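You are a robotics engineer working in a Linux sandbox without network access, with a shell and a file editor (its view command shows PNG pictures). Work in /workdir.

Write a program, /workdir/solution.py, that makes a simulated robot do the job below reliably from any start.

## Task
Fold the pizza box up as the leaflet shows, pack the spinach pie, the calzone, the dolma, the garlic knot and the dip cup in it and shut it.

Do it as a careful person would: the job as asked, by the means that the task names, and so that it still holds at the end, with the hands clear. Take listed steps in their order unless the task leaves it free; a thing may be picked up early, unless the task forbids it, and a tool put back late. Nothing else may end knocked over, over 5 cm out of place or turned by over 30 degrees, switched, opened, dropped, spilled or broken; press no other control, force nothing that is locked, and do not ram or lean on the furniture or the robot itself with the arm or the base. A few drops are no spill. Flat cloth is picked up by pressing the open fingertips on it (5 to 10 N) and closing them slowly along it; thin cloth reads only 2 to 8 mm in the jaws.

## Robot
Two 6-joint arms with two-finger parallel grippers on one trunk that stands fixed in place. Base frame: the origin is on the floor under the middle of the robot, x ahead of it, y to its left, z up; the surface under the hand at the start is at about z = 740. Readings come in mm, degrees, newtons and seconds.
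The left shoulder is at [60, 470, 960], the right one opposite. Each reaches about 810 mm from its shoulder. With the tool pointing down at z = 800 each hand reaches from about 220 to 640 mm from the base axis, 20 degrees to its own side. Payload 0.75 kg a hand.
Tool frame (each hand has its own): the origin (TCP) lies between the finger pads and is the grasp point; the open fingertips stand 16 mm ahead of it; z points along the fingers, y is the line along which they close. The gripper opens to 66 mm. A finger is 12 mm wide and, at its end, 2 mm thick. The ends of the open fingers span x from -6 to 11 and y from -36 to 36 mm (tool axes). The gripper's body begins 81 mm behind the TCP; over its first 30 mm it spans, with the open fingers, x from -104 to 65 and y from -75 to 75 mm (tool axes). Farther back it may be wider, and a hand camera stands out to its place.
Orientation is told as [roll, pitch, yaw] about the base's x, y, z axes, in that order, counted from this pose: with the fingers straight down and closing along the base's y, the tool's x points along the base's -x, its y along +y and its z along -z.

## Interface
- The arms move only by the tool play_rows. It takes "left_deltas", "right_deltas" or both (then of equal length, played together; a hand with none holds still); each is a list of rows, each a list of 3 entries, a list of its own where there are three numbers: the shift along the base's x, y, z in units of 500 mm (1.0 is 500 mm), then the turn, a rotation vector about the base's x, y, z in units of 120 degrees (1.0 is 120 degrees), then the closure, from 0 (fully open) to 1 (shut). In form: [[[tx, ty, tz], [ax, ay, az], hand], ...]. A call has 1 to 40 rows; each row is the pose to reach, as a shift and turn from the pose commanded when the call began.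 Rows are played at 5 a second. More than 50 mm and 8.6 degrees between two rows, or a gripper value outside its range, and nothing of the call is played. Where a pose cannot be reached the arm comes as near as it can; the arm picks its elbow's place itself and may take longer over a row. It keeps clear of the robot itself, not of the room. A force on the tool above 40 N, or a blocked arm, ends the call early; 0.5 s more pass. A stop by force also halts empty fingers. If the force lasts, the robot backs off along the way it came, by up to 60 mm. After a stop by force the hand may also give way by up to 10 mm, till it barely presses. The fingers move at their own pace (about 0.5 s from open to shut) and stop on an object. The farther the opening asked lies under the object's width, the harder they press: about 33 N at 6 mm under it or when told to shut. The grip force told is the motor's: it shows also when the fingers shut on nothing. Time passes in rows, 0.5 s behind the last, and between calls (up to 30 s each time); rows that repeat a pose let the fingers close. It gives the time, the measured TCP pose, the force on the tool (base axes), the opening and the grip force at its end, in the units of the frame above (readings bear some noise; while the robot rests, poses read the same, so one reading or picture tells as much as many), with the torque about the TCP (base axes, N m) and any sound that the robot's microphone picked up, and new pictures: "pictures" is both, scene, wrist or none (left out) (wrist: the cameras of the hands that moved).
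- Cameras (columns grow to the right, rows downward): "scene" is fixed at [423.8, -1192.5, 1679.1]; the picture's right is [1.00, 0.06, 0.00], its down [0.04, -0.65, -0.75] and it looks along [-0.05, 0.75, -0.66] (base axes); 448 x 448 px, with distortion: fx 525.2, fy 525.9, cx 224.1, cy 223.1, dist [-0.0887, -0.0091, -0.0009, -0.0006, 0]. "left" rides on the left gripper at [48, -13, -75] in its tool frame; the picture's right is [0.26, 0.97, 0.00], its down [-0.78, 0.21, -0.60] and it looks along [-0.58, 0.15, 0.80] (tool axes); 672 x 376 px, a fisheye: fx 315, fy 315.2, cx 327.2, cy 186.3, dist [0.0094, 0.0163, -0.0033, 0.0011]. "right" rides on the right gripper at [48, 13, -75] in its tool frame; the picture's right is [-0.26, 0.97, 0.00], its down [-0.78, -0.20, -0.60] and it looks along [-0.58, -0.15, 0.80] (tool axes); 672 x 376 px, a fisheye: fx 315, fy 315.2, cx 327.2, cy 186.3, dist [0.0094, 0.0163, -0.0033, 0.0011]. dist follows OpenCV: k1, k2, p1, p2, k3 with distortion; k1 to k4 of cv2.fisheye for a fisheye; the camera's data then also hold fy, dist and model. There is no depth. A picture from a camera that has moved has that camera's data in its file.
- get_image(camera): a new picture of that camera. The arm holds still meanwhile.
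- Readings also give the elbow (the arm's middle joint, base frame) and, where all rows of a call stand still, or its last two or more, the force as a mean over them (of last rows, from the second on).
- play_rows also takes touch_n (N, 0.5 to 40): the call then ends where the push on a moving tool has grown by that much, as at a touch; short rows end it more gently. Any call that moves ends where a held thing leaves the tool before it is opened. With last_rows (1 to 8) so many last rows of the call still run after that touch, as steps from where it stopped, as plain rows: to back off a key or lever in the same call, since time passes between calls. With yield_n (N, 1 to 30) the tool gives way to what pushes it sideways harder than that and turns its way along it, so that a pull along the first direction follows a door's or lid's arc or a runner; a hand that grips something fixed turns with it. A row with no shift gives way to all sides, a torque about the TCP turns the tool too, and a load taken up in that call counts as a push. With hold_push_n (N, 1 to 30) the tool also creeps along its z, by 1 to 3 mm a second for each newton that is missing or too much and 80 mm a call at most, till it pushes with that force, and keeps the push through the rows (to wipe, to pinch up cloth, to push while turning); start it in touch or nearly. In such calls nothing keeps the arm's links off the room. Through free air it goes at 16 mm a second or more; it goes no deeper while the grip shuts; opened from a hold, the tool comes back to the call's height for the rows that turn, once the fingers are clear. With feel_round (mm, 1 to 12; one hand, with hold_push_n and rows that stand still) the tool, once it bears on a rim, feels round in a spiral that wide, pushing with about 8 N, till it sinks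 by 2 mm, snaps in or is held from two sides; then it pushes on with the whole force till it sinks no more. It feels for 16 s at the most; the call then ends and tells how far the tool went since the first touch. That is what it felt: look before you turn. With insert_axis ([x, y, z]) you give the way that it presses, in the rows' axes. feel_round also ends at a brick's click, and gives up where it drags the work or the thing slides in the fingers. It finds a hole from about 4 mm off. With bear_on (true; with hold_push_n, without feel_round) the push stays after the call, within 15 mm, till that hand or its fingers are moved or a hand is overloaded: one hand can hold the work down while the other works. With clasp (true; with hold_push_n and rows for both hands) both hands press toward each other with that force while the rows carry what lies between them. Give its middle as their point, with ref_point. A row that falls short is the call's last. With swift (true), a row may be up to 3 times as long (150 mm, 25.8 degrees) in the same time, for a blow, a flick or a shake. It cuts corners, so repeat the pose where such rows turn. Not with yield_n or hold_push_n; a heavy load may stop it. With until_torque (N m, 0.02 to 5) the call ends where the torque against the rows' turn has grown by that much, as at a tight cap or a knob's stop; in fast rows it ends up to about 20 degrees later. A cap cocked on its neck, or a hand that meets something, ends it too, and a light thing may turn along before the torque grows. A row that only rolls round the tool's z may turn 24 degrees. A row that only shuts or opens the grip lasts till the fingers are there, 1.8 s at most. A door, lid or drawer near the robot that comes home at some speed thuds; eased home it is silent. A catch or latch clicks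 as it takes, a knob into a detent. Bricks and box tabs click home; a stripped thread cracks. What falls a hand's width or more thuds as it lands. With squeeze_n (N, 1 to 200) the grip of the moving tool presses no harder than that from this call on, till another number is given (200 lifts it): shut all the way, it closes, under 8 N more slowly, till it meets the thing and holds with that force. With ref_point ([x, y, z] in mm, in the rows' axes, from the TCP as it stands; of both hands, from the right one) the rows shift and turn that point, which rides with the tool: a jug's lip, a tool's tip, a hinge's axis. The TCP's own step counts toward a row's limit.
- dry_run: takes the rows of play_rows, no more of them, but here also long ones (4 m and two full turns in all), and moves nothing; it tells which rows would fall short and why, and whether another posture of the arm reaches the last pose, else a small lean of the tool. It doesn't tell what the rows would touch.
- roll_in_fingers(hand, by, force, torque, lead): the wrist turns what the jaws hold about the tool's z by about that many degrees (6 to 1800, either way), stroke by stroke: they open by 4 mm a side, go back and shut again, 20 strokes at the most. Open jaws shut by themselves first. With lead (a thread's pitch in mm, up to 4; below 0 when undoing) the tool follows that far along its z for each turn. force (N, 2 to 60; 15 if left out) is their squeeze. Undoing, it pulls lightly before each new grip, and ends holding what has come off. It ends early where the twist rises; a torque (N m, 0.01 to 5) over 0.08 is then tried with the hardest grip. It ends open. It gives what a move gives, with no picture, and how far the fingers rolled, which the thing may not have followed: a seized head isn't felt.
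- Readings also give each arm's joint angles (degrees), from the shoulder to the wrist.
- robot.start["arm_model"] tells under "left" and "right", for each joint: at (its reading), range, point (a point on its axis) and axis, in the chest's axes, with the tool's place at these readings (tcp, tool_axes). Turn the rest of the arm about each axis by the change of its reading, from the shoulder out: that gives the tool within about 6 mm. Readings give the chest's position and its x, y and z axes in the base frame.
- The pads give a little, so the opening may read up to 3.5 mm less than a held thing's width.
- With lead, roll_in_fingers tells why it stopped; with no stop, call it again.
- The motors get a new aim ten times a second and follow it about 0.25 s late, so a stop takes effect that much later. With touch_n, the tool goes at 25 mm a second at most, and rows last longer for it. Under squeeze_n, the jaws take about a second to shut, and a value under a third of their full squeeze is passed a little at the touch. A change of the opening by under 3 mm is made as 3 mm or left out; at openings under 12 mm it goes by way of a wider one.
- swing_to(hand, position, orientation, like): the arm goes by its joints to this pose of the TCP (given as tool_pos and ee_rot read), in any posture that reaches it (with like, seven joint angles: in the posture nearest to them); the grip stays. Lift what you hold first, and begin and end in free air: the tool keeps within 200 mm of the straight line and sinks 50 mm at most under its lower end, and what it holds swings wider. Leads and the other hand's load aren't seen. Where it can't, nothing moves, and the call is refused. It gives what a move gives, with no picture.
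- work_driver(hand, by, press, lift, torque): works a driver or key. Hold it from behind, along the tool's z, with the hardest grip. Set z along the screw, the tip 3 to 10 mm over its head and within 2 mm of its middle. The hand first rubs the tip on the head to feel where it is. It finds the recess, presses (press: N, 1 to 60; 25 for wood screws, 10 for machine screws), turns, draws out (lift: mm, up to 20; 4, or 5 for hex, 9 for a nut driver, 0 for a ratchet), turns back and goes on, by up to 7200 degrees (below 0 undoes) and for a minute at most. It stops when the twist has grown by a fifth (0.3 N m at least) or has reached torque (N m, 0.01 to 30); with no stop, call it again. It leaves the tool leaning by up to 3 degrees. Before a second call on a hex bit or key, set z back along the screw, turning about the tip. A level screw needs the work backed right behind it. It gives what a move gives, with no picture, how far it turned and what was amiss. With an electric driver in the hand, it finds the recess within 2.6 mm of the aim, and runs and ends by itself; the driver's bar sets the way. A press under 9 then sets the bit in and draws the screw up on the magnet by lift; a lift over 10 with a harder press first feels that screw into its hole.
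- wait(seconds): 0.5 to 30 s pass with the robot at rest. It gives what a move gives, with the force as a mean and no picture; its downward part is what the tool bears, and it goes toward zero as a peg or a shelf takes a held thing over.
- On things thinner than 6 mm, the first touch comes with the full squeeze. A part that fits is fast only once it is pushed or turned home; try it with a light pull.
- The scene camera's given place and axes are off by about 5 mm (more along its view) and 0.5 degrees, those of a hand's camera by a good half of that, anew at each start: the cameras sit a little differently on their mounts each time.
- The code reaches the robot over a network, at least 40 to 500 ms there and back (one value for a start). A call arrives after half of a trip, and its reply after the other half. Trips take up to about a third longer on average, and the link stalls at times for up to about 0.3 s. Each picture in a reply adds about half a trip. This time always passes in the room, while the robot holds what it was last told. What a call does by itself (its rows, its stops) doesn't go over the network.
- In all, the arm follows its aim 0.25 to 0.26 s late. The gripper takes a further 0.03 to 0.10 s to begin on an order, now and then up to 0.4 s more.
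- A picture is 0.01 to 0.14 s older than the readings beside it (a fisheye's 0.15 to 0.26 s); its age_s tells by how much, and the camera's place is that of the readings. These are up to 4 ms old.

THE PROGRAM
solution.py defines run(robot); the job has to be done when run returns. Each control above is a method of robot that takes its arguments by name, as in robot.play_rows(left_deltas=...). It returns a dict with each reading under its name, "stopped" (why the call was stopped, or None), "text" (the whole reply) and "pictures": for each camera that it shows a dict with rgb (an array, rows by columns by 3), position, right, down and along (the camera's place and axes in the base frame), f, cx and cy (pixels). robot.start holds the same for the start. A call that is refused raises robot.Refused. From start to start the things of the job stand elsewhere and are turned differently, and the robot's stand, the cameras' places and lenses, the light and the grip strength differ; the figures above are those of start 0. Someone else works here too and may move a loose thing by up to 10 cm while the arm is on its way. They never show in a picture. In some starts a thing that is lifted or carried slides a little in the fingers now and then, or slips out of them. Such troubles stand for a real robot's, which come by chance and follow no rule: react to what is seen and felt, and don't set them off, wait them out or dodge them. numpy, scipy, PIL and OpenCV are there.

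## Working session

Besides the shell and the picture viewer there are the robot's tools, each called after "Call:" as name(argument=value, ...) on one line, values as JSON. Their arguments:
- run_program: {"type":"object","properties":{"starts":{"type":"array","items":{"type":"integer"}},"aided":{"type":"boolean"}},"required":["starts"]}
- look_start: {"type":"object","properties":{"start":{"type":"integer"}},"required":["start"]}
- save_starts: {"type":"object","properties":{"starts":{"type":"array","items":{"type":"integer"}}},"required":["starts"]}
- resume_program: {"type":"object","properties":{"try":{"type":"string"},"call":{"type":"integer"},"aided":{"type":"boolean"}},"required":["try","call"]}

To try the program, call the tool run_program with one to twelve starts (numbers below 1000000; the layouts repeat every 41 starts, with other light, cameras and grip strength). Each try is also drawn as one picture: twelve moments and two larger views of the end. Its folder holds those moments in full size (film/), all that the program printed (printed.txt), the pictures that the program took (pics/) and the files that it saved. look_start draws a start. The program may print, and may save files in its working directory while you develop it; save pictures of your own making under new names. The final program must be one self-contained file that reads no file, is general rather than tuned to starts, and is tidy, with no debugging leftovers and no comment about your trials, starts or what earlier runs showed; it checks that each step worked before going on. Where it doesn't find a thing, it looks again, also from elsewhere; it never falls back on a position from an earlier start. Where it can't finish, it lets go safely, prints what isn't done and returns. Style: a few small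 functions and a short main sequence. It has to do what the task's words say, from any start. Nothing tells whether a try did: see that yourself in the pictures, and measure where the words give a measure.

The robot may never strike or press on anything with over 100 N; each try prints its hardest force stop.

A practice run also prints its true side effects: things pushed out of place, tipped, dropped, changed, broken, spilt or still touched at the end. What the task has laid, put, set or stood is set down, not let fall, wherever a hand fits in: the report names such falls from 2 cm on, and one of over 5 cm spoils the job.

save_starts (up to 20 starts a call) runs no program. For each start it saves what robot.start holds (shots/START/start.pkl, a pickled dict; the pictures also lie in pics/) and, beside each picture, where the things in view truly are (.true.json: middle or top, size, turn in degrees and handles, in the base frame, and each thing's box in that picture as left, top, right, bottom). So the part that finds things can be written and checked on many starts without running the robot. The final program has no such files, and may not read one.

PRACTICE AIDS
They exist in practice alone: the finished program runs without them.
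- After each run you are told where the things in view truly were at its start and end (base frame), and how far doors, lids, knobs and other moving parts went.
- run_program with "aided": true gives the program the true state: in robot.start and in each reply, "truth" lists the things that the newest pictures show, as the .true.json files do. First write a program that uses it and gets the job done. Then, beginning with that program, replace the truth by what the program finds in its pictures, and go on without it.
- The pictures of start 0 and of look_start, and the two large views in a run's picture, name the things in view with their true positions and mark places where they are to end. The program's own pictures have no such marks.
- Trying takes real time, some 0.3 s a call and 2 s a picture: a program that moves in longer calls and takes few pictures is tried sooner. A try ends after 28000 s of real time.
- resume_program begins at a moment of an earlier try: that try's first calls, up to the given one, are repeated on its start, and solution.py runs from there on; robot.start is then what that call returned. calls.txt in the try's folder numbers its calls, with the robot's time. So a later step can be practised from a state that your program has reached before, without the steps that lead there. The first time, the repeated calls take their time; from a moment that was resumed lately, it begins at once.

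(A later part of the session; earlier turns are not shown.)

```bash
cd /workdir; cat src/i_food.py src/k_shut.py src/l_main.py src/z_run.py
```

```text
# ---------------------------------------------------------------- moving the foods

SQUEEZE = 4    # soft food keeps a dent from about 7 N on
CARRY = 60    # how high a food is lifted: just over the walls
# Where each food goes in the box (x, y, yaw), in the order of packing. The row with the calzone lies to the robot's left.
SLOTS = {'dolma': (50, -38, 90), 'dip cup': (-47, -32, 0), 'garlic knot': (9, -38, 0),
         'spinach pie': (42, 37, 0), 'calzone': (-35, 38, 0)}
Target = namedtuple('Target', 'cost pose z')
Transfer = namedtuple('Transfer', 'cost arm pick put target')


def packed(job, name):
    return name not in job.fallen and in_box(job.box, name, job.foods[name], 4)


def box_targets(job, name):
    """Places in the box, the nearer to the food's own slot the better."""
    x, y, yaw = SLOTS[name]
    slot, (origin, axes) = np.array([x, y * job.mirror - 1, 0]), job.box.frame()
    spots = [*(slot + grid(range(-6, 7, 3), range(-6, 7, 3)).reshape(-1, 3)), *grid(range(-64, 65, 8), range(-64, 65, 8)).reshape(-1, 3)]
    targets = [Target(np.linalg.norm(spot - slot) + 20 * (twist % 180 > 0), np.r_[(origin + axes @ spot)[:2], job.box.pose[2] + yaw + twist], 4)
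               for spot in spots for twist in (0, 90, 180, 270)]
    return [target for target in targets if in_box(job.box, name, target.pose)]


def table_targets(job, name, busy):
    """Places on the table outside the busy area, the nearer to the food and to easy reach the better."""
    spare = cv2.distanceTransform(np.uint8(job.ground & ~busy), cv2.DIST_L2, 5) * MAP_STEP
    size = np.linalg.norm(footprint(name, NONE), axis=1).max()
    spots = MAP[::4, ::4][(spare > size + 12)[::4, ::4]]
    return [Target(np.linalg.norm(spot[:2] - job.foods[name][:2]) / 20 + abs(spot[0] - 400) / 12 + abs(spot[1]) / 20,
                   np.r_[spot[:2], yaw], 1) for spot in spots if 260 < spot[0] < 600 for yaw in (0, 90, 180, 270)]


def plan_transfer(job, name, targets, margin):
    """The best arm, grip and target for a food: upright, within reach, and with `margin` mm round food and fingers."""
    kind, pose, room = KINDS[name], job.foods[name], Room(job, name)
    floor, best = 3 * in_box(job.box, name, pose, 20), Transfer(np.inf, *[None] * 4)
    outline = np.vstack([np.linspace(a, b, 6) for a, b in zip(footprint(name, NONE), np.roll(footprint(name, NONE), 1, 0))] + [NONE])

    def tight(points, wanted):
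        clear = room.around(points)
        return np.inf if clear < 1 else 3 * max(wanted - clear, 0)

    def grip(place, z, R, gap):
        return Way(np.array([*place[:2], z + kind.level]) + kind.depth * R[:, 2], R, min(kind.width + gap, OPEN))

    def reaches(arm, way):
        return all(arm.solve(way.tip + rise * Z, way.R)[1] > 2 for rise in (0, CARRY + 4))

    targets = [t._replace(cost=t.cost + tight(outline @ turn(t.pose[2] * Z).T + [*t.pose[:2], 10], margin)) for t in targets]
    targets = sorted((t for t in targets if t.cost < np.inf), key=lambda t: t.cost)
    round_food = len(kind.turns) == 1
    twists = range(0, 360, 30) if round_food else (0, 180)
    leans = sorted(product((0, 10, -10, 20, -20, 30, -30), (0, 6, -6, 12, -12)), key=lambda l: abs(l[0]) + 4 * abs(l[1]))
    for (lean, tilt), twist, arm in product(leans, twists, job.arms):
        cost, R = abs(lean) / 2 + 2 * abs(tilt), hand(0, lean, tilt)
        pick = grip(pose, floor, turn((pose[2] + twist) * Z) @ R, 18)
        if not targets or cost + targets[0].cost >= best.cost or not reaches(arm, pick):
            continue
        if any(bar[:2] == (name, arm) and np.linalg.norm(rotvec(bar[2] @ pick.R.T)) < 15 for bar in job.barred):
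            continue
        if room.around(hand_points(pick)) < 3:
            pick = pick._replace(opening=kind.width + 9)
            cost += 10
        cost += tight(hand_points(pick), 8) + abs(arm.solve(*pick[:2])[0][5]) / 100
        for target in targets[:400]:
            if cost + target.cost >= best.cost:
                break
            put = grip(target.pose, target.z, turn((target.pose[2] + twist * (not round_food)) * Z) @ R, 8)
            total = cost + target.cost + tight(hand_points(put), margin)
            if total < best.cost and reaches(arm, put):
                best = Transfer(total, arm, pick, put, target)
    return best if best.arm else None


def look_closely(job, name, arm, way):
    """Look at a food from a waypoint just above it; tells how far it is from where it was thought to be."""
    way = way._replace(R=job.table.leaned(arm, way.tip, way.R))
    view = View(job.table.travel(arm, way, height=CARRY + 10, hold=2, pictures='wrist')['pictures'][arm.name], arm)
    before, others = job.foods[name], {other: pose for other, pose in job.foods.items() if other != name}
    pose, score = examine(name, [view], job.box, others, before, 20)
    if score < FAINT:
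        job.seek_foods([name])
        return np.inf
    job.foods[name] = pose
    return np.linalg.norm(pose[:2] - before[:2])


def drawn_back(way):
    return Way(way.tip - 75 * way.R[:, 2], way.R, OPEN)


def approach(job, name, targets, margin):
    """Bring a hand down over a food, planning anew while that is not where it was seen last. None if no grip will do."""
    looked = None
    for _ in range(10):
        plan = plan_transfer(job, name, targets, margin)
        if plan is None:
            return None
        if plan.arm is looked:
            if look_closely(job, name, plan.arm, plan.pick._replace(tip=plan.pick.tip + 32 * Z)) < 7:
                return plan
            looked = None
        else:
            job.stand(job.table, next(arm for arm in job.arms if arm is not plan.arm), ASIDE)
            looked = plan.arm if look_closely(job, name, plan.arm, drawn_back(plan.pick)) < 12 else None
    raise Trouble(f'the {name} is not where it was seen')


def carry(job, name, plan):
    """Take a food, set it down at its target and let go; tells whether it stayed in the fingers all the way."""
    hands, arm, pick, put = job.table, plan.arm, plan.pick, plan.put

    def holding():
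        return abs(arm.width - KINDS[name].width) < 10

    def release(way):
        hands.move(arm, way._replace(opening=max(way.opening, arm.width + 8)), hold=3, squeeze_n=200)
        hands.move(arm, Way(way.tip + CARRY * Z, way.R), step=15)

    hands.move(arm, pick, step=8, hold=2)
    if arm.adrift:
        job.barred.append((name, arm, pick.R))
        return False
    hands.move(arm, pick._replace(opening=0), hold=8, squeeze_n=SQUEEZE)
    if not holding():
        release(pick)
        return False
    try:
        hands.move(arm, Way(pick.tip + 10 * Z, pick.R), Way(pick.tip + CARRY * Z, pick.R), step=10, carrying=True)
        hands.travel(arm, Way(put.tip + CARRY * Z, put.R), height=CARRY, hold=1, carrying=True)
        for rise, step in ((25, 10), (0, 5)):
            job.confirm_box()
            hands.move(arm, Way(put.tip + rise * Z, put.R), step=step, hold=2, carrying=True)
    except Trouble:
        if holding():
            hands.travel(arm, Way(pick.tip + 15 * Z, pick.R), height=CARRY + 10)
            hands.move(arm, Way(pick.tip, pick.R), step=5, hold=2)
            release(pick)
            raise
    if not holding():
        hands.move(arm, hands.goal(arm)._replace(opening=put.opening), squeeze_n=200)
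        job.fallen.add(name)
        return False
    release(put)
    job.foods[name] = plan.target.pose
    job.fallen.discard(name)
    return True


def move_food(job, name, targets, margin):
    """Bring a food to the best of the targets, and see where it has ended up. False if none can be reached."""
    plan = approach(job, name, targets, margin)
    if plan and carry(job, name, plan):
        look_closely(job, name, plan.arm, drawn_back(plan.put))
    elif plan:
        job.seek_foods([name])
    return plan is not None


def set_aside(job, name):
    return move_food(job, name, table_targets(job, name, busy_area(job)), 20)


def pack(job, name):
    """Put a food in the box, by way of the table if no grip serves both ends."""
    bring(job, CENTRAL, ROUGHLY)
    if not move_food(job, name, box_targets(job, name), 5) and not set_aside(job, name):
        job.fallen.discard(name)    # no hand fits in: it stays as it lies


def busy_area(job):
    """The part of the table that the box crosses on its way to the work places, and that the hands need there."""
    busy, box = np.zeros(MAP.shape[:2], np.uint8), deepcopy(job.box)
    areas = [np.array([(170, -325, 0), (560, -325, 0), (560, 390, 0), (170, 390, 0)])]
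    for box.pose in np.linspace(job.box.pose, pose_at(job, OUTER), 12):
        areas += box.faces()
    for area in areas:
        cv2.fillPoly(busy, [np.int32((area - MAP[0, 0])[:, 1::-1] / MAP_STEP + .5)], 1)
    return cv2.dilate(busy, np.ones((5, 5))) > 0


def in_the_way(job):
    busy = busy_area(job)
    return [name for name, pose in job.foods.items() if not packed(job, name)
            and sample(busy, (footprint(name, pose) - MAP[0, 0])[:, 1::-1] / MAP_STEP).any()]


def clear_table(job):
    """Set the foods that lie in the way aside."""
    for _ in range(10):
        names = sorted(in_the_way(job), key=lambda name: -abs(job.foods[name][1]))
        if not any(set_aside(job, name) for name in names):
            return


# ---------------------------------------------------------------- shutting

def toward_back(angle):
    return np.array([0, -cos_sin(angle)[0], cos_sin(angle)[1]])


def on_lid(wall, lid, r):
    """The point of the lid that is r from its crease, at these angles of back wall and lid."""
    return np.array([0, -96.7, 1.5]) + 49 * toward_back(wall) + r * toward_back(wall + lid)


def behind_lid(wall, lid, r, lean, force, forward=0):
    """The shut fingertips against the lid's outer face."""
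    normal = toward_back(wall + lid + 90)
    return Way(on_lid(wall, lid, r) - 3 * normal, hand(0, 0, lean), 0, force * normal + forward * Y)


def raise_lid(hands, arm, flap):
    """Lift the lid by its flap till it stays up far enough for the fingers to get under it."""
    def pinch(total, opening):
        c, s = cos_sin(total)
        force = min(total / 14, 1) * (3 * np.array([0, -c, s]) + 1.6 * np.array([0, s, c]))
        return Way(on_lid(.5 * total, .5 * total, 183) + 10 * toward_back(total + flap), hand(0, 0, flap - 90 + total), opening, force)

    start, end = pinch(0, 36), pinch(18, 0)._replace(force=NONE)
    hands.travel(arm, start._replace(tip=start.tip - 45 * start.R[:, 2]))
    hands.move(arm, start, step=10)
    hands.move(arm, pinch(0, 0), hold=4, squeeze_n=15)
    hands.move(arm, *[pinch(total, 0) for total in (10, 20, 30, 40, 52)], hold=1)
    hands.wait(10)
    hands.move(arm, pinch(40, 0), pinch(28, 0), end, *[end._replace(opening=33)] * 3,
               Way(end.tip - 50 * end.R[:, 2], end.R), squeeze_n=200)


def swing_lid_over(hands, arm, holder):
    """Stand the back wall up by pushing close to the lid's crease, then bend the lid over the box."""
    R = hand(0, 0, -48)
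    hands.travel(arm, Way([0, -375, 60], R, 0), height=150)
    hands.move(arm, Way([0, -365, 14], R), Way([0, -306, 14], R), step=12)
    hands.move_against(arm, holder, *[behind_lid(*row) for row in (
        (3, 14, 152, -62, 1), (10, 20, 150, -72, 1.5), (22, 26, 150, -74, 1.7), (33, 30, 145, -74, 1.7),
        (33, 30, 60, -74, 2.5), (22, 42, 38, -71, 3.5), (45, 42, 38, -68, 4), (70, 42, 38, -65, 4.5),
        (90, 42, 38, -60, 6))], step=10, hold=1)
    hands.wait(12)
    hands.move_against(arm, holder, *[behind_lid(*row) for row in (
        (90, 52, 70, -55, 4), (90, 60, 95, -50, 3), (90, 64, 112, -48, 2.5), (90, 62, 110, -48, 2))], step=8, hold=1)


def tuck_flap(hands, arm, presser):
    """Push the flap back and let it slide down the fingers, which reach in over the front wall like a shoehorn."""
    def both(y, z, lean, push, lid, press, forward=0):
        hands.move_both({arm: [Way([0, y, z], hand(0, 0, lean), 0, -push * Y)],
                         presser: [behind_lid(90, lid, 110, -48, press, forward)]}, step=4, hold=1)

    both(122, 80, 25, 0, 70, 2.5)
    both(108, 70, 25, 1, 70, 3)
    both(97, 62, 25, 2.5, 70, 3.5, 1)
    both(87, 55, 24, 3, 70, 4, 1.5)
    both(80, 48, 23, 3, 70, 4, 1.5)
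    both(80, 48, 23, 3, 77, 7, 1.5)
    both(80, 48, 30, 2.5, 83, 9, 1)
    both(80, 48, 33, 2, 86, 11, 1)
    both(88, 58, 33, 0, 88, 12, 1)
    both(105, 75, 33, 0, 90, 13, 1)


def press_lid(hands, presser):
    hands.wait(15)
    tip, Q = hands.goal(presser)[:2]
    hands.move(presser, Way(tip, Q), Way(tip + 10 * Z, Q), Way(tip + 40 * Z, Q), Way(tip + [0, -150, 100], Q))


def lid_angle(job):
    return job.box.angle['back wall'] + job.box.angle['lid']


def shut(job):
    bring(job, CENTRAL, ROUGHLY)
    hands, front, rear = job.hands, job.front, job.rear
    grip = Way(np.array([-45, 93.2, 36]), hand(0, -50, 0))
    pinch_wall(job, hands, front, grip)
    hands.move(front, grip._replace(force=-8 * Z), hold=1)
    if lid_angle(job) < 15:
        raise_lid(hands, rear, min(job.box.angle['flap'], 63))
    job.box.angle.update({'back wall': 90, 'lid': 90, 'flap': 87})
    swing_lid_over(hands, rear, front)
    away = grip.tip - 40 * grip.R[:, 2]
    hands.move(front, grip, *[grip._replace(opening=20)] * 3, Way(away, grip.R), Way(away + 60 * Y, grip.R),
               Way([-40, 220, 110], hand(0, -10, 0)), Way([0, 190, 110], hand(0, 10, 25)), Way([0, 150, 100], hand(0, 0, 25), 0))
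    tuck_flap(hands, front, rear)
    press_lid(hands, rear)


# ---------------------------------------------------------------- the job

# what: for the report; act: does it; done: tells whether it is done; moves: the creases that it may change.
Step = namedtuple('Step', 'what act done moves')


def stages():
    """The leaflet's steps in their order, in groups that are checked together."""
    def standing(name):
        return Step(f'fold the {name} up', lambda job: fold_up(job, name),
                    lambda job: job.box.angle[name] >= FOLDS[name].least, [name, *ears_of(name)])

    def ear(name):
        return Step(f'fold the {name} in', lambda job: fold_ear(job, name),
                    lambda job: name in job.felt and job.box.angle[name] > 60, [name])

    def food(name):
        return Step(f'pack the {name}', lambda job: pack(job, name), lambda job: packed(job, name), [])

    return [[Step('bring the blank within reach', measure_arms, lambda job: job.measured, [])],
            [standing('near side'), standing('far side')],
            [ear('near back ear'), ear('far back ear'), ear('near front ear'), ear('far front ear')],
            [Step('roll the front wall in', fold_front, lambda job: job.felt.issuperset(FRONT), FRONT)],
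            [standing('far wing'), standing('flap'), standing('near wing')],
            [food(name) for name in SLOTS],
            [Step('shut the lid', shut, lambda job: lid_angle(job) > 174, ['back wall', 'lid', 'flap'])]]


def measure_arms(job):
    """Lay the blank at the work place and look at it from the postures that the work needs."""
    bring(job, OUTER)
    job.locate(poses=CLOSE, learn=True)
    job.measured = True


def attempt(job, step):
    """Do a step and look at what has come of it."""
    try:
        step.act(job)
    except Trouble as trouble:
        print(f'{step.what}: {trouble}')
        let_go(job)
    try:
        job.locate(step.moves)
    except Trouble:
        let_go(job)
        job.locate(step.moves)


def achieve(job, stage, tries=5):
    """Do the first step that is not done and look at the result, till all of the stage is done."""
    tried = []
    while step := next((step for step in stage if not step.done(job)), None):
        if tried.count(step) == tries:
            raise Trouble(f'could not {step.what} in {tries} tries')
        tried.append(step)
        attempt(job, step)


def let_go(job):
    """Open the fingers a little and draw both hands back along themselves."""
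    for arm in job.arms:
        tip, R = arm.goal
        if tip[2] < 80:
            clear = tip - 45 * R[:, 2]
            with suppress(Trouble):
                job.table.move(arm, Way(tip, R, arm.width + 8), Way(tip, R), Way(clear, job.table.leaned(arm, clear, R)),
                               step=8, squeeze_n=200)


def stand_clear(job):
    try:
        let_go(job)
        for arm in job.arms:
            job.stand(job.table, arm, ASIDE)
    except (Trouble, job.robot.Refused) as trouble:
        print(f'The hands could not be drawn back fully: {trouble}.')


def run(robot):
    job, left = None, stages()
    try:
        job = survey(robot, robot.start)
        while left:
            achieve(job, left[0])
            del left[0]
    except (Trouble, robot.Refused) as trouble:
        print(f'Stopped: {trouble}.')
        print('Not done:', ', '.join(step.what for stage in left for step in stage if not (job and step.done(job))))
    if job:
        stand_clear(job)
```

```bash
cd /workdir; cat src/j_fold.py; ls runs/071_start20 runs/071_start20/film
```

```text
# ---------------------------------------------------------------- sliding the box

# Where the middle of the box is brought to, so that the arms reach the work. It stays `apron` from the table's near
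# edge, as a fingertip has to stand beside the panel that it lifts; further out, it goes `toward` the arm that holds it.
Place = namedtuple('Place', 'x y apron toward', defaults=(50, 0))
OUTER, OUTER_FOR_LID, INNER, CENTRAL = Place(400, 135, 160, -1), Place(400, 135, 146, 1), Place(355, 135), Place(396, 30)
CLOSELY, ROUGHLY = (7, 15, 2.5), (9, 20, 3.5)    # how near to such a place will do, in x, y and yaw
LOST_MOTION = 8    # by this much the box stays behind the fingers that drag it


def pose_at(job, place):
    shift = max(job.edge + place.apron - place.x, 0)
    return np.array([place.x + shift, place.y + shift * place.toward, 0])


def come_down(job, hands, arm, way):
    """Travel to a waypoint at the box, making sure from above that the box is still there."""
    high = np.array([*way.tip[:2], 80])
    hands.travel(arm, Way(high, hands.leaned(arm, high, way.R), way.opening))
    job.confirm_box()
    hands.move(arm, way)


def press(job, hands, arm, x, y, R, force, opening=0):
    """Set the fingertips on the card and bear on it."""
    R = hands.leaned(arm, np.array([x, y, 4]), R)
    come_down(job, hands, arm, Way([x, y, 20], R, opening))
    hands.move(arm, Way([x, y, 9], R), Way([x, y, 4], R, None, -force * Z), step=5, hold=2)
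    job.confirm_box()


def pinch_wall(job, hands, arm, grip):
    """Take hold of the finished front wall."""
    come_down(job, hands, arm, Way(grip.tip + 30 * Z, grip.R, 30))
    job.confirm_box()
    hands.move(arm, Way(grip.tip, grip.R), step=10, hold=1)
    hands.move(arm, Way(grip.tip, grip.R, 0), hold=4, squeeze_n=200)
    if not 5 < arm.width < 16:
        raise Trouble('the front wall is not between the fingers')


def riding(pose, point):
    """Where a point of the box is when that lies at a pose."""
    return np.array([*pose[:2], 0]) + turn(pose[2] * Z) @ point


def drag_by_card(job, arm, poses, ys):
    """Bear on the flat card at the handiest spot; gives the waypoints that slide it through the poses, and let go."""
    hands, room, R, options = job.table, Room(job), hand(-90 * arm.side, 0, 10 * arm.side), []
    for x, y in product((0, 35, -35, 70, -70), ys):
        tips = [riding(pose, [x, y, 4]) for pose in poses]
        tips.append(tips[-1] + unit(tips[-1] - tips[0]) * min(LOST_MOTION, np.linalg.norm(tips[-1] - tips[0])))
        ways = [Way(tip, hands.leaned(arm, tip, R), 0) for tip in tips]
        lean = max(np.linalg.norm(rotvec(way.R @ R.T)) for way in ways)
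        cramped = max(20 - room.around(hand_points(ways[0])), 0)
        options.append((lean + abs(x) / 10 + abs(y - ys[0]) / 10 + 3 * cramped, ways))
    ways = min(options, key=lambda option: option[0])[1]
    press(job, hands, arm, *ways[0].tip[:2], ways[0].R, 10)
    slide = [b._replace(force=3.5 * unit(b.tip - a.tip) - 10 * Z) for a, b in zip(ways, ways[1:])]
    return slide, [ways[-1]._replace(force=-2 * Z)] * 3 + [Way(ways[-1].tip + 25 * Z, ways[-1].R)]


def drag_by_wall(job, arm, poses):
    """The same with a grip on the front wall, for when foods lie on the floor."""
    for lean in (0, -10, 10, -20, -30, -40):
        ways = [Way(riding(pose, [0, 93.2, 36]), turn(pose[2] * Z) @ hand(0, lean), 0) for pose in poses]
        if all(arm.solve(way.tip + 30 * Z, way.R)[1] > 2 for way in ways):
            break
    pinch_wall(job, job.table, arm, ways[0])
    slide = [b._replace(force=2 * unit(b.tip - a.tip) - 2 * Z) for a, b in zip(ways, ways[1:])]
    return slide + slide[-1:], [ways[-1]._replace(opening=20)] * 3 + [Way(ways[-1].tip + 30 * Z, ways[-1].R)]


def drag(job, place):
    """Slide the box to a place and square it, with one hand at its front and one on its lid."""
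    poses = np.linspace(job.box.pose, pose_at(job, place), 9)
    laden = any(in_box(job.box, name, pose, 15) for name, pose in job.foods.items())
    front = drag_by_wall(job, job.front, poses) if laden else drag_by_card(job, job.front, poses, (50, 20, 75))
    rear = drag_by_card(job, job.rear, poses, (-230, -270, -300))
    moved = deepcopy(job.box)
    moved.pose = poses[-1]
    job.move_box(moved)
    job.table.move_both({job.front: front[0], job.rear: rear[0]}, step=8, hold=2)
    job.table.move_both({job.front: front[1], job.rear: rear[1]})


def bring(job, place, near=CLOSELY):
    """Have the box lie square at a place, with nothing in the way."""
    for _ in range(4):
        clear_table(job)
        if (abs(job.box.pose - pose_at(job, place)) < near).all():
            return
        drag(job, place)
        job.locate()


# ---------------------------------------------------------------- folding

# worker: 1 for the front arm; hold: where the other hand bears down (x, y, yaw, lean, opening); spot: where along
# the crease it works; length: of the panel; moment (N mm) that bends the crease; push against the edge that lets
# the finger lift it; uplift: the share of that push with which the finger is held up, as an arm sinks when it pushes
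# away from itself; bend: how far the panel is bent over so as to spring back to `rest`; least: the angle that will do.
Fold = namedtuple('Fold', 'place worker hold spot length moment push uplift bend rest least', defaults=[None] * 3)
FOLDS = {
    'near side': Fold(OUTER, 1, (25, -30, 90, -33, OPEN), 5, 49.2, 250, 14, .15, 151, 90, 86),
    'far side': Fold(INNER, 1, (-25, -30, 90, -33, OPEN), 5, 49.2, 250, 14, 0, 151, 90, 86),
    'inner wall': Fold(INNER, 1, (0, -45, -90, -25, 0), 0, 45.7, 230, 14, 0),
    'far wing': Fold(INNER, -1, (-35, -230, -90, 33, 56), -255, 39.5, 230, 16, .05, 156, 95, 87),
    'flap': Fold(INNER, -1, (0, -190, -90, 28, 56), 0, 40, 220, 16, .1, 98, 62, 48),
    'near wing': Fold(OUTER_FOR_LID, -1, (27, -230, -90, 35, 50), -255, 39.5, 230, 16, .25, 156, 95, 87)}
SPRING_BACK = .65    # the share of a further bend that stays


class Crease:
    """Folds one panel up from the table with one fingertip, while the other hand holds the box down."""

    RAISING = (0, 0, 6, 14, 23), (32, 38)    # the angles by which the edge is raised: as far as needed, and further

    def __init__(self, job, name):
        self.job, self.hands, self.fold, self.out = job, job.hands, FOLDS[name], PANELS[name].out
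        self.worker, self.holder = job.arms[::self.fold.worker]
        self.sideways = abs(self.out[0]) * self.fold.worker * Y    # along the crease, away from the other hand
        self.root = self.out * (self.out @ PANELS[name].hinge) + self.fold.spot * abs(np.cross(Z, self.out))
        self.length, self.lift = self.fold.length, self.fold.moment / self.fold.length

    def axes(self, outward, sideways=0):
        return hand(-90 * abs(self.out[0]), *(outward * self.out + sideways * self.sideways)[:2])

    def way(self, r, z, R, opening, force=NONE):
        return by_finger(self.root + r * self.out + z * Z, R, self.out, opening, force)

    def force(self, angle, inward, onward):
        c, s = cos_sin(angle)
        return onward * (c * Z - s * self.out) - inward * (c * self.out + s * Z - self.fold.uplift * min(angle / 16, 1) * Z)

    def on_edge(self, angle):
        """The fingertip against the panel's edge, lifting it."""
        force = self.force(angle, self.fold.push, min(angle / 16, 1) * self.lift)
        return self.way(*(self.length * np.array(cos_sin(angle))), self.axes(8), 58, force)

    def on_face(self, angle, opening, r, share=1):
        """The fingertip on the panel's outer face, bending it further."""
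        c, s = cos_sin(angle)
        onward = self.lift * (.9 + angle / 300) + np.clip((angle - 130) / 2, 0, 8 * (self.length > 45))
        return self.way(r * c + 1.5 * s, r * s + 1.5 - 1.5 * c, self.axes(11, 12), opening, share * self.force(angle, 0, onward))

    def move(self, *ways, **options):
        self.hands.move_against(self.worker, self.holder, *ways, **options)

    def slipped(self, by=20):
        return self.hands.miss(self.worker) @ self.out < -by

    def hold_down(self):
        x, y, yaw, lean, opening = self.fold.hold
        press(self.job, self.hands, self.holder, x, y, hand(yaw, 0, lean), 20, opening)

    def seat(self, R, opening, r, uplift=0):
        """Set the finger on the table, push it against the panel's edge, and take that as the true place."""
        height = np.clip(self.hands.goal(self.worker).tip[2], 20, 85)
        self.hands.travel(self.worker, self.way(self.length + 6, 20, R, opening), height=height)
        self.move(self.way(self.length + 6, 8, R, opening), step=8)
        self.move(self.way(self.length + 6, 0, R, opening, -7 * Z), step=3, hold=1)
        self.move(self.way(r, 0, R, opening, self.fold.push * (uplift * Z - self.out) - 4.5 * Z), hold=2)
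        if not self.slipped(11):
            self.root = self.root + np.clip(self.hands.miss(self.worker), -6, 6)

    def raise_edge(self):
        """Lift the edge by friction, far enough for a fingertip to get under it; anew if the finger slips off early."""
        for _ in range(3):
            self.seat(self.axes(8), 58, self.length)
            for angles in self.RAISING:
                if held := not self.slipped():
                    self.move(*map(self.on_edge, angles), step=12, hold=1)
            self.move(self.way(self.length + 9, .7 * angles[-1], self.axes(8), 58), step=8)
            if held:
                return
        raise Trouble('the finger slips off the edge')

    def sweep(self, bend):
        """Get under the raised edge and carry the panel over."""
        R, L, ways = self.axes(11, 12), self.length, []
        self.root = self.root + self.sideways * (30 if L > 45 else 10)
        self.seat(R, 60, L - 1, self.fold.uplift)
        for a in (10, 15, *range(20, 90, 10)):
            c, s = cos_sin(a)
            force = self.force(a, self.fold.push * np.clip((70 - a) / 45, 0, 1), self.lift * (.9 + a / 300))
            ways.append(self.way(L * c + 1.5 * s - 1, np.clip(L * s - 7 - a / 15, 0, L - 16), R, 60, force))
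        self.bend_over(ways + [self.on_face(a, 20 if a > 90 else 40, L - 16) for a in (*np.arange(90, bend, 10), bend)], bend)

    def press_over(self, angle, bend):
        """Bend a panel that already stands, with shut fingers."""
        r = self.length - 14
        self.root = self.root + self.sideways * (30 if self.length > 45 else 0)
        self.hands.travel(self.worker, self.way(self.length + 6, r * cos_sin(angle)[1] - 5, self.axes(11, 12), 0))
        self.bend_over([self.on_face(a, 0, r, np.clip((a - angle + 10) / 40, 0, 1))
                        for a in (*np.arange(angle, bend, 10), bend)], bend)

    def bend_over(self, ways, bend):
        """Bend, give the crease time to set, and let it come back gently."""
        self.move(*ways, step=6, hold=1)
        self.hands.wait(15)
        back = [way._replace(force=.3 * way.force) for way in ways[::-1][:max(1, int(bend - 95) // 10)]]
        self.move(*back, self.way(0, self.length + 25, ways[-1].R, ways[-1].opening), step=8)


def ears_of(name):
    return [ear for ear in CREASES if 'ear' in ear.split() and PANELS[ear].parent == name]


def fold_up(job, name):
    """Fold a side, a wing or the flap up, by the strokes that its present angle calls for."""
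    fold = FOLDS[name]
    bring(job, fold.place)
    crease, angle = Crease(job, name), job.box.angle[name]
    short = fold.rest - angle
    bend = min(job.bent[name] + short / SPRING_BACK, 166) if name in job.bent and short < 15 else job.bent.get(name, fold.bend)
    crease.hold_down()
    if angle < 8:
        crease.raise_edge()
    if angle < 45:
        crease.sweep(bend)
    else:
        crease.press_over(angle, bend)
    job.bent[name], job.box.angle[name] = bend, fold.rest
    job.box.angle.update(dict.fromkeys(ears_of(name), -35))    # bent over, a side pushes its ears outward


def fold_ear(job, name):
    """Pinch an ear of a standing side and swing it into the box."""
    bring(job, INNER)
    hands, arm = job.hands, job.front
    sx, sy = np.sign(PANELS[name].hinge[:2])
    height, start, bend, rest = 35, max(job.box.angle[name], -30), (148 if sy > 0 else 158), (88 if sy > 0 else 94)
    root = np.array([sx * (92 + height * cos_sin(job.box.angle[PANELS[name].parent])[0]), sy * 93.3, height])

    def way(angle, opening, rise=0):
        tip = root + turn(sx * sy * angle * Z) @ [0, sy * 39, rise]
        return Way(tip, hands.leaned(arm, tip, hand(sx * sy * (max(angle, -10) - 90))), opening)

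    press(job, hands, job.rear, 0, -40 if sy > 0 else -235, hand(-90, 0, -30), 15)
    hands.travel(arm, way(start, 53, 35))
    hands.move(arm, way(start, 53), way(start + 3, 33), way(start + 6, 16), step=10, hold=1)
    hands.move(arm, way(start + 10, 0), hold=4, squeeze_n=15)
    if arm.width > 1:
        hands.move(arm, *[way(a, 0) for a in (*np.arange(start + 20, bend, 15), bend)], hold=2)
        hands.wait(12)
        if arm.width > 1:
            job.felt.add(name)
        hands.move(arm, way(120, 0), way(100, 0), way(rest, 0))
        job.box.angle[name] = rest
    here = hands.goal(arm)
    hands.move(arm, *[Way(here.tip, here.R, 16)] * 3, Way(here.tip + 45 * Z, hands.leaned(arm, here.tip + 45 * Z, here.R)), squeeze_n=200)


def on_inner_wall(wall, top, inner, r):
    """A point on the inner wall's outer face at these crease angles, the wall's direction and its normal."""
    def heading(angle):
        return np.array([0, *cos_sin(angle)])

    total = wall + top + inner
    point = np.array([0, 96.6, 1.5]) + 48.9 * heading(wall) + 6.8 * heading(wall + top) + r * heading(total)
    return point + 1.5 * heading(total - 90), heading(total), heading(total + 90)


class FrontCreases(Crease):
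    """The inner wall's edge, which hangs on three creases that all give as it is raised."""

    RAISING = (0, 4, 9, 16, 24, 32, 40), (48, 56)

    def on_edge(self, angle):
        inner = min(.42 * angle, 14)
        point, along, normal = on_inner_wall(.4 * inner, angle - 1.4 * inner, inner, self.length)
        force = min(angle / 32, 1) * self.lift * normal - self.fold.push * along
        return self.way(point[1] - PANELS['inner wall'].hinge[1], point[2] - .5, self.axes(8), 58, force)


def roll_front(hands, arm):
    """Get under the raised edge, stand the front wall up and roll the inner wall over the ears."""
    def push(wall, top, inner, r, lean, force, opening=0, behind=None, drop=0):
        """One finger on the inner wall, r from its crease; the other may back the front wall at y = `behind`."""
        point, _, normal = on_inner_wall(wall, top, inner, r)
        point = point + [0, 2 * (wall + top + inner < 150), -drop]
        if behind:
            opening = min((behind - point[1]) / cos_sin(lean)[0], 64)
        return by_finger(point, hand(0, 0, lean), -Y, opening, force * normal)

    hands.move(arm, *[Way([0, y, z], hand(0, 0, 32), 0) for y, z in ((212, 25), (210, .5), (196, .5))], step=8)
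    hands.move(arm, *[push(*angles, 46, 32, 2.5, drop=12) for angles in ((2, 17, 3), (12, 24, 6), (25, 28, 10), (42, 30, 12))],
               step=6)
    hands.move(arm, push(55, 32, 12, 34, 30, 3, 20), push(70, 36, 12, 34, 30, 3, 40), push(83, 42, 12, 34, 30, 3, 60),
               step=6, hold=1)
    hands.move(arm, push(87, 55, 13, 34, 28, 3.5, 57), push(87, 66, 14, 34, 26, 3.5, behind=109),
               push(88, 78, 14, 36, 24, 4.5, behind=104), step=4, hold=1)
    hands.move(arm, *[push(88, *row, 4.5, behind=99) for row in ((90, 16, 38, 20), (94, 30, 41, 12), (94, 45, 42, 6),
                                                                 (95, 62, 43, 4))], step=4, hold=1)
    hands.move(arm, by_finger([0, 72, 4], hand(0, 0, 4), -Y, 27, -7 * Z), step=3, hold=2)


def lock_front(hands, arm):
    """Squeeze the double wall and rock it till its tabs click into the floor, then press it home from above."""
    R = hand(0, 0, -4)
    hands.move(arm, by_finger([0, 72, 4], R, -Y, 28), step=3, hold=1)
    hands.move(arm, *[by_finger([0, y, 4], R, -Y, 101 - y, 2 * Y) for y in (78, 84)], Way([0, 95, 4], R, 0, -4 * Z), step=2, hold=3)
    for lean in (-10, 8, -10, 8, -10):
        hands.move(arm, Way([0, 94, 5], hand(0, 0, lean), 0, -10 * Z), twist=3, hold=2)
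        if lean < 0 and hands.clicks >= TABS:
            break
    hands.move(arm, Way([0, 93.2, 10], hand(0), 26), Way([0, 93.2, 75], hand(0)))
    hands.move(arm, Way([0, 91, 62], hand(60), 0), Way([0, 91, 53], hand(60)))
    hands.move(arm, Way([0, 91, 52], hand(60), 0, -22 * Z), hold=3)
    hands.move(arm, Way([0, 92, 52], hand(60)), Way([0, 92, 80], hand(60)))


FRONT, TABS = ('front wall', 'wall top', 'inner wall'), 2


def fold_front(job):
    """Stand the front wall up, roll its inner wall over the ears and lock that by its tabs."""
    bring(job, INNER)
    creases = FrontCreases(job, 'inner wall')
    hands, hands.clicks = creases.hands, job.clicks
    creases.hold_down()
    try:
        if on_inner_wall(*(job.box.angle[name] for name in FRONT), 46)[0][2] < 12:
            creases.raise_edge()
        else:
            hands.travel(job.front, Way([0, 215, 40], hand(0, 0, 32), 0))
        job.box.angle.update(dict.fromkeys(FRONT, 90))
        roll_front(hands, job.front)
        lock_front(hands, job.front)
    finally:
        job.clicks = hands.clicks
        if job.clicks >= TABS:
            job.felt.update(FRONT)


runs/071_start20:
calls.txt
film
film.png
fit017.pkl
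fit066.pkl
fit094.pkl
fit109.pkl
fit128.pkl
fit131.pkl
fit159.pkl
fit174.pkl
fit196.pkl
fit212.pkl
fit228.pkl
fit244.pkl
fit260.pkl
fit291.pkl
fit313.pkl
fit328.pkl
fit350.pkl
fit365.pkl
fit387.pkl
fit402.pkl
fit417.pkl
fit434.pkl
fit451.pkl
fit468.pkl
fit486.pkl
fit514.pkl
fit532.pkl
fit567.pkl
food019.pkl
food020.pkl
food031.pkl
food033.pkl
food034.pkl
food045.pkl
food047.pkl
food048.pkl
food419.pkl
food420.pkl
food431.pkl
food436.pkl
food437.pkl
food448.pkl
food453.pkl
food454.pkl
food465.pkl
food470.pkl
food471.pkl
food483.pkl
food488.pkl
food489.pkl
food516.pkl
food517.pkl
food529.pkl
log.txt
out.txt
pics
printed.txt
seek017.pkl
seek079.pkl
seek511.pkl
solution.py
stage017.pkl
stage079.pkl
stage131.pkl
stage159.pkl
stage196.pkl
stage212.pkl
stage228.pkl
stage244.pkl
stage260.pkl
stage291.pkl
stage313.pkl
stage350.pkl
stage387.pkl
stage434.pkl
stage451.pkl
stage468.pkl
stage486.pkl
stage514.pkl
stage532.pkl
tape.pkl

runs/071_start20/film:
00_0s.png
01_485s.png
02_810s.png
03_1060s.png
04_1096s.png
05_1191s.png
06_1241s.png
07_1352s.png
08_1406s.png
09_1535s.png
10_1564s.png
11_1697s.png
```

```bash
cd /workdir; cat runs/071_start20/out.txt | head -40; cat dev/wrap.py | head -150
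```

```text
2 anchor left [-1 0 0.]
5 anchor right [-0 -0 -0.]
17 fit 981 0.001 [351 92 -12.] [-0.8 2.5 0 ]
17 seek ('spin', 235, 382, 140) ('calz', 572, 424, 0) ('dolm', 270, -390, 145) ('garl', 370, -362, 0) ('dip ', 580, 214, 0)
edge 176.0
17 == bring the blank within reach
19 see calzo [570 423 0.] 0.91 d=2 [-1 1.] 
20 see calzo [571 423 0.] 0.90 d=1 [0 1.] 
30 carry calzo l cost 32 [400 464 0.] w 49.3
31 see calzo [398 466 0.] 0.91 d=3 [1 2.] 
33 see spina [235 382 140.] 0.91 d=0 [-2 0.] 
34 see spina [236 380 140.] 0.87 d=2 [-1 -2.] 
44 carry spina l cost 52 [304 464 180.] w 54.1
45 see spina [304 464 180.] 0.91 d=0 [-2 1.] 
47 see dip c [579 213 0.] 0.90 d=1 [-3 1.] 
48 see dip c [579 213 0.] 0.92 d=0 [-3 1.] 
54 STOP stopped in row 6 (left hand): the held thing left the tool; the commanded pose is now the measured one
56 anchor left [-1 0 -1.]
PRINT bring the blank within reach: stopped in row 6 (left hand): the held thing left the tool; the commanded pose is now the measured one
64 anchor right [-0 0 0.]
66 fit 435 0.001 [352 91 -12.] [0.2 2 0.1]
79 seek ('dip ', 462, 438, 0)
79 == bring the blank within reach
94 fit 475 0.001 [402 133 -4.] [-1.2 2.6 -0.3]
109 fit 471 0.000 [401 139 0.] [-1.7 2.1 -0.3]
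128 fit 2032 0.001 [401 139 0.] [-2.2 2.4 -0.2]
131 fit 469 0.001 [401 139 0.] [-2.3 2.2 -0.2]
131 == fold the near side up
141 SLIP [30 11 7.]
159 fit 489 0.001 [404 141 -1.] [-2.3 2.2 0.1] ns=94/92 nfe=-33/-32 nbe=-32/-32
159 == fold the far side up
174 fit 505 0.000 [361 135 -1.] [-2.2 2.2 0.2]
196 fit 517 0.001 [359 138 1.] [-1.9 1.7 -0.1] fs=97/95 ffe=-42/-42 fbe=-42/-42
196 == fold the near back ear in
212 fit 570 0.000 [360 139 1.] [-1.5 1.7 0.3] nbe=94/94
212 == fold the far back ear in
228 fit 551 0.000 [361 140 1.] [-1.5 1.5 0 ] fbe=94/94
228 == fold the near front ear in
244 fit 532 0.001 [360 143 2.] [-1.5 2.1 0 ] nfe=88/88
244 == fold the far front ear in

# ================================================================ DEV WRAPPER
import pickle, sys, types, time, traceback
np.set_printoptions(suppress=True, precision=1, linewidth=200)
OUT = []
def say(*a): OUT.append(' '.join(str(x) for x in a).replace('. ', ' ').replace('  ', ' ').replace('  ', ' '))
_sol = sys.modules['sol'] = types.ModuleType('sol')
for _n, _c in list(globals().items()):
    if isinstance(_c, type) and _c.__module__ == Trouble.__module__ and _c is not Trouble: _c.__module__ = 'sol'; setattr(_sol, _n, _c)
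def _pack(p): return dict(p, rgb=cv2.imencode('.png', p['rgb'])[1])
def _unpack(p): return dict(p, rgb=cv2.imdecode(p['rgb'], 1))
def _vget(v): return dict(picture=_pack(v.picture), carrier=v.carrier, q=v.q, mount=v.mount, slip=v.slip, eye=v.eye, axes=v.axes)
def _vset(v, d): v.__dict__.update(d); v.picture = _unpack(v.picture); v.classify()
View.__getstate__ = _vget; View.__setstate__ = _vset
class Tape:
    def __init__(s, robot, n=0): s.r = robot; s.start = robot.start; s.n = n; s.t = []; s.Refused = robot.Refused; s.truth = {}; s.see(robot.start)
    def see(s, r):
        s.fresh = {t['name']: t for t in r.get('truth', [])}; s.truth.update(s.fresh)
    def __reduce__(s): return (list, ())
    def __getattr__(s, n):
        def f(**k):
            r = getattr(s.r, n)(**k); s.n += 1; s.see(r)
            s.t.append((s.n, n, {a: b for a, b in r.items() if a != 'pictures'}))
            if r.get('stopped'): say(s.n, 'STOP', r['stopped'][:110])
            for l in r['text'].split('\n'):
                if 'out of reach' in l or 'short' in l: say(s.n, 'SHORT', l[:200])
            return r
        return f
```

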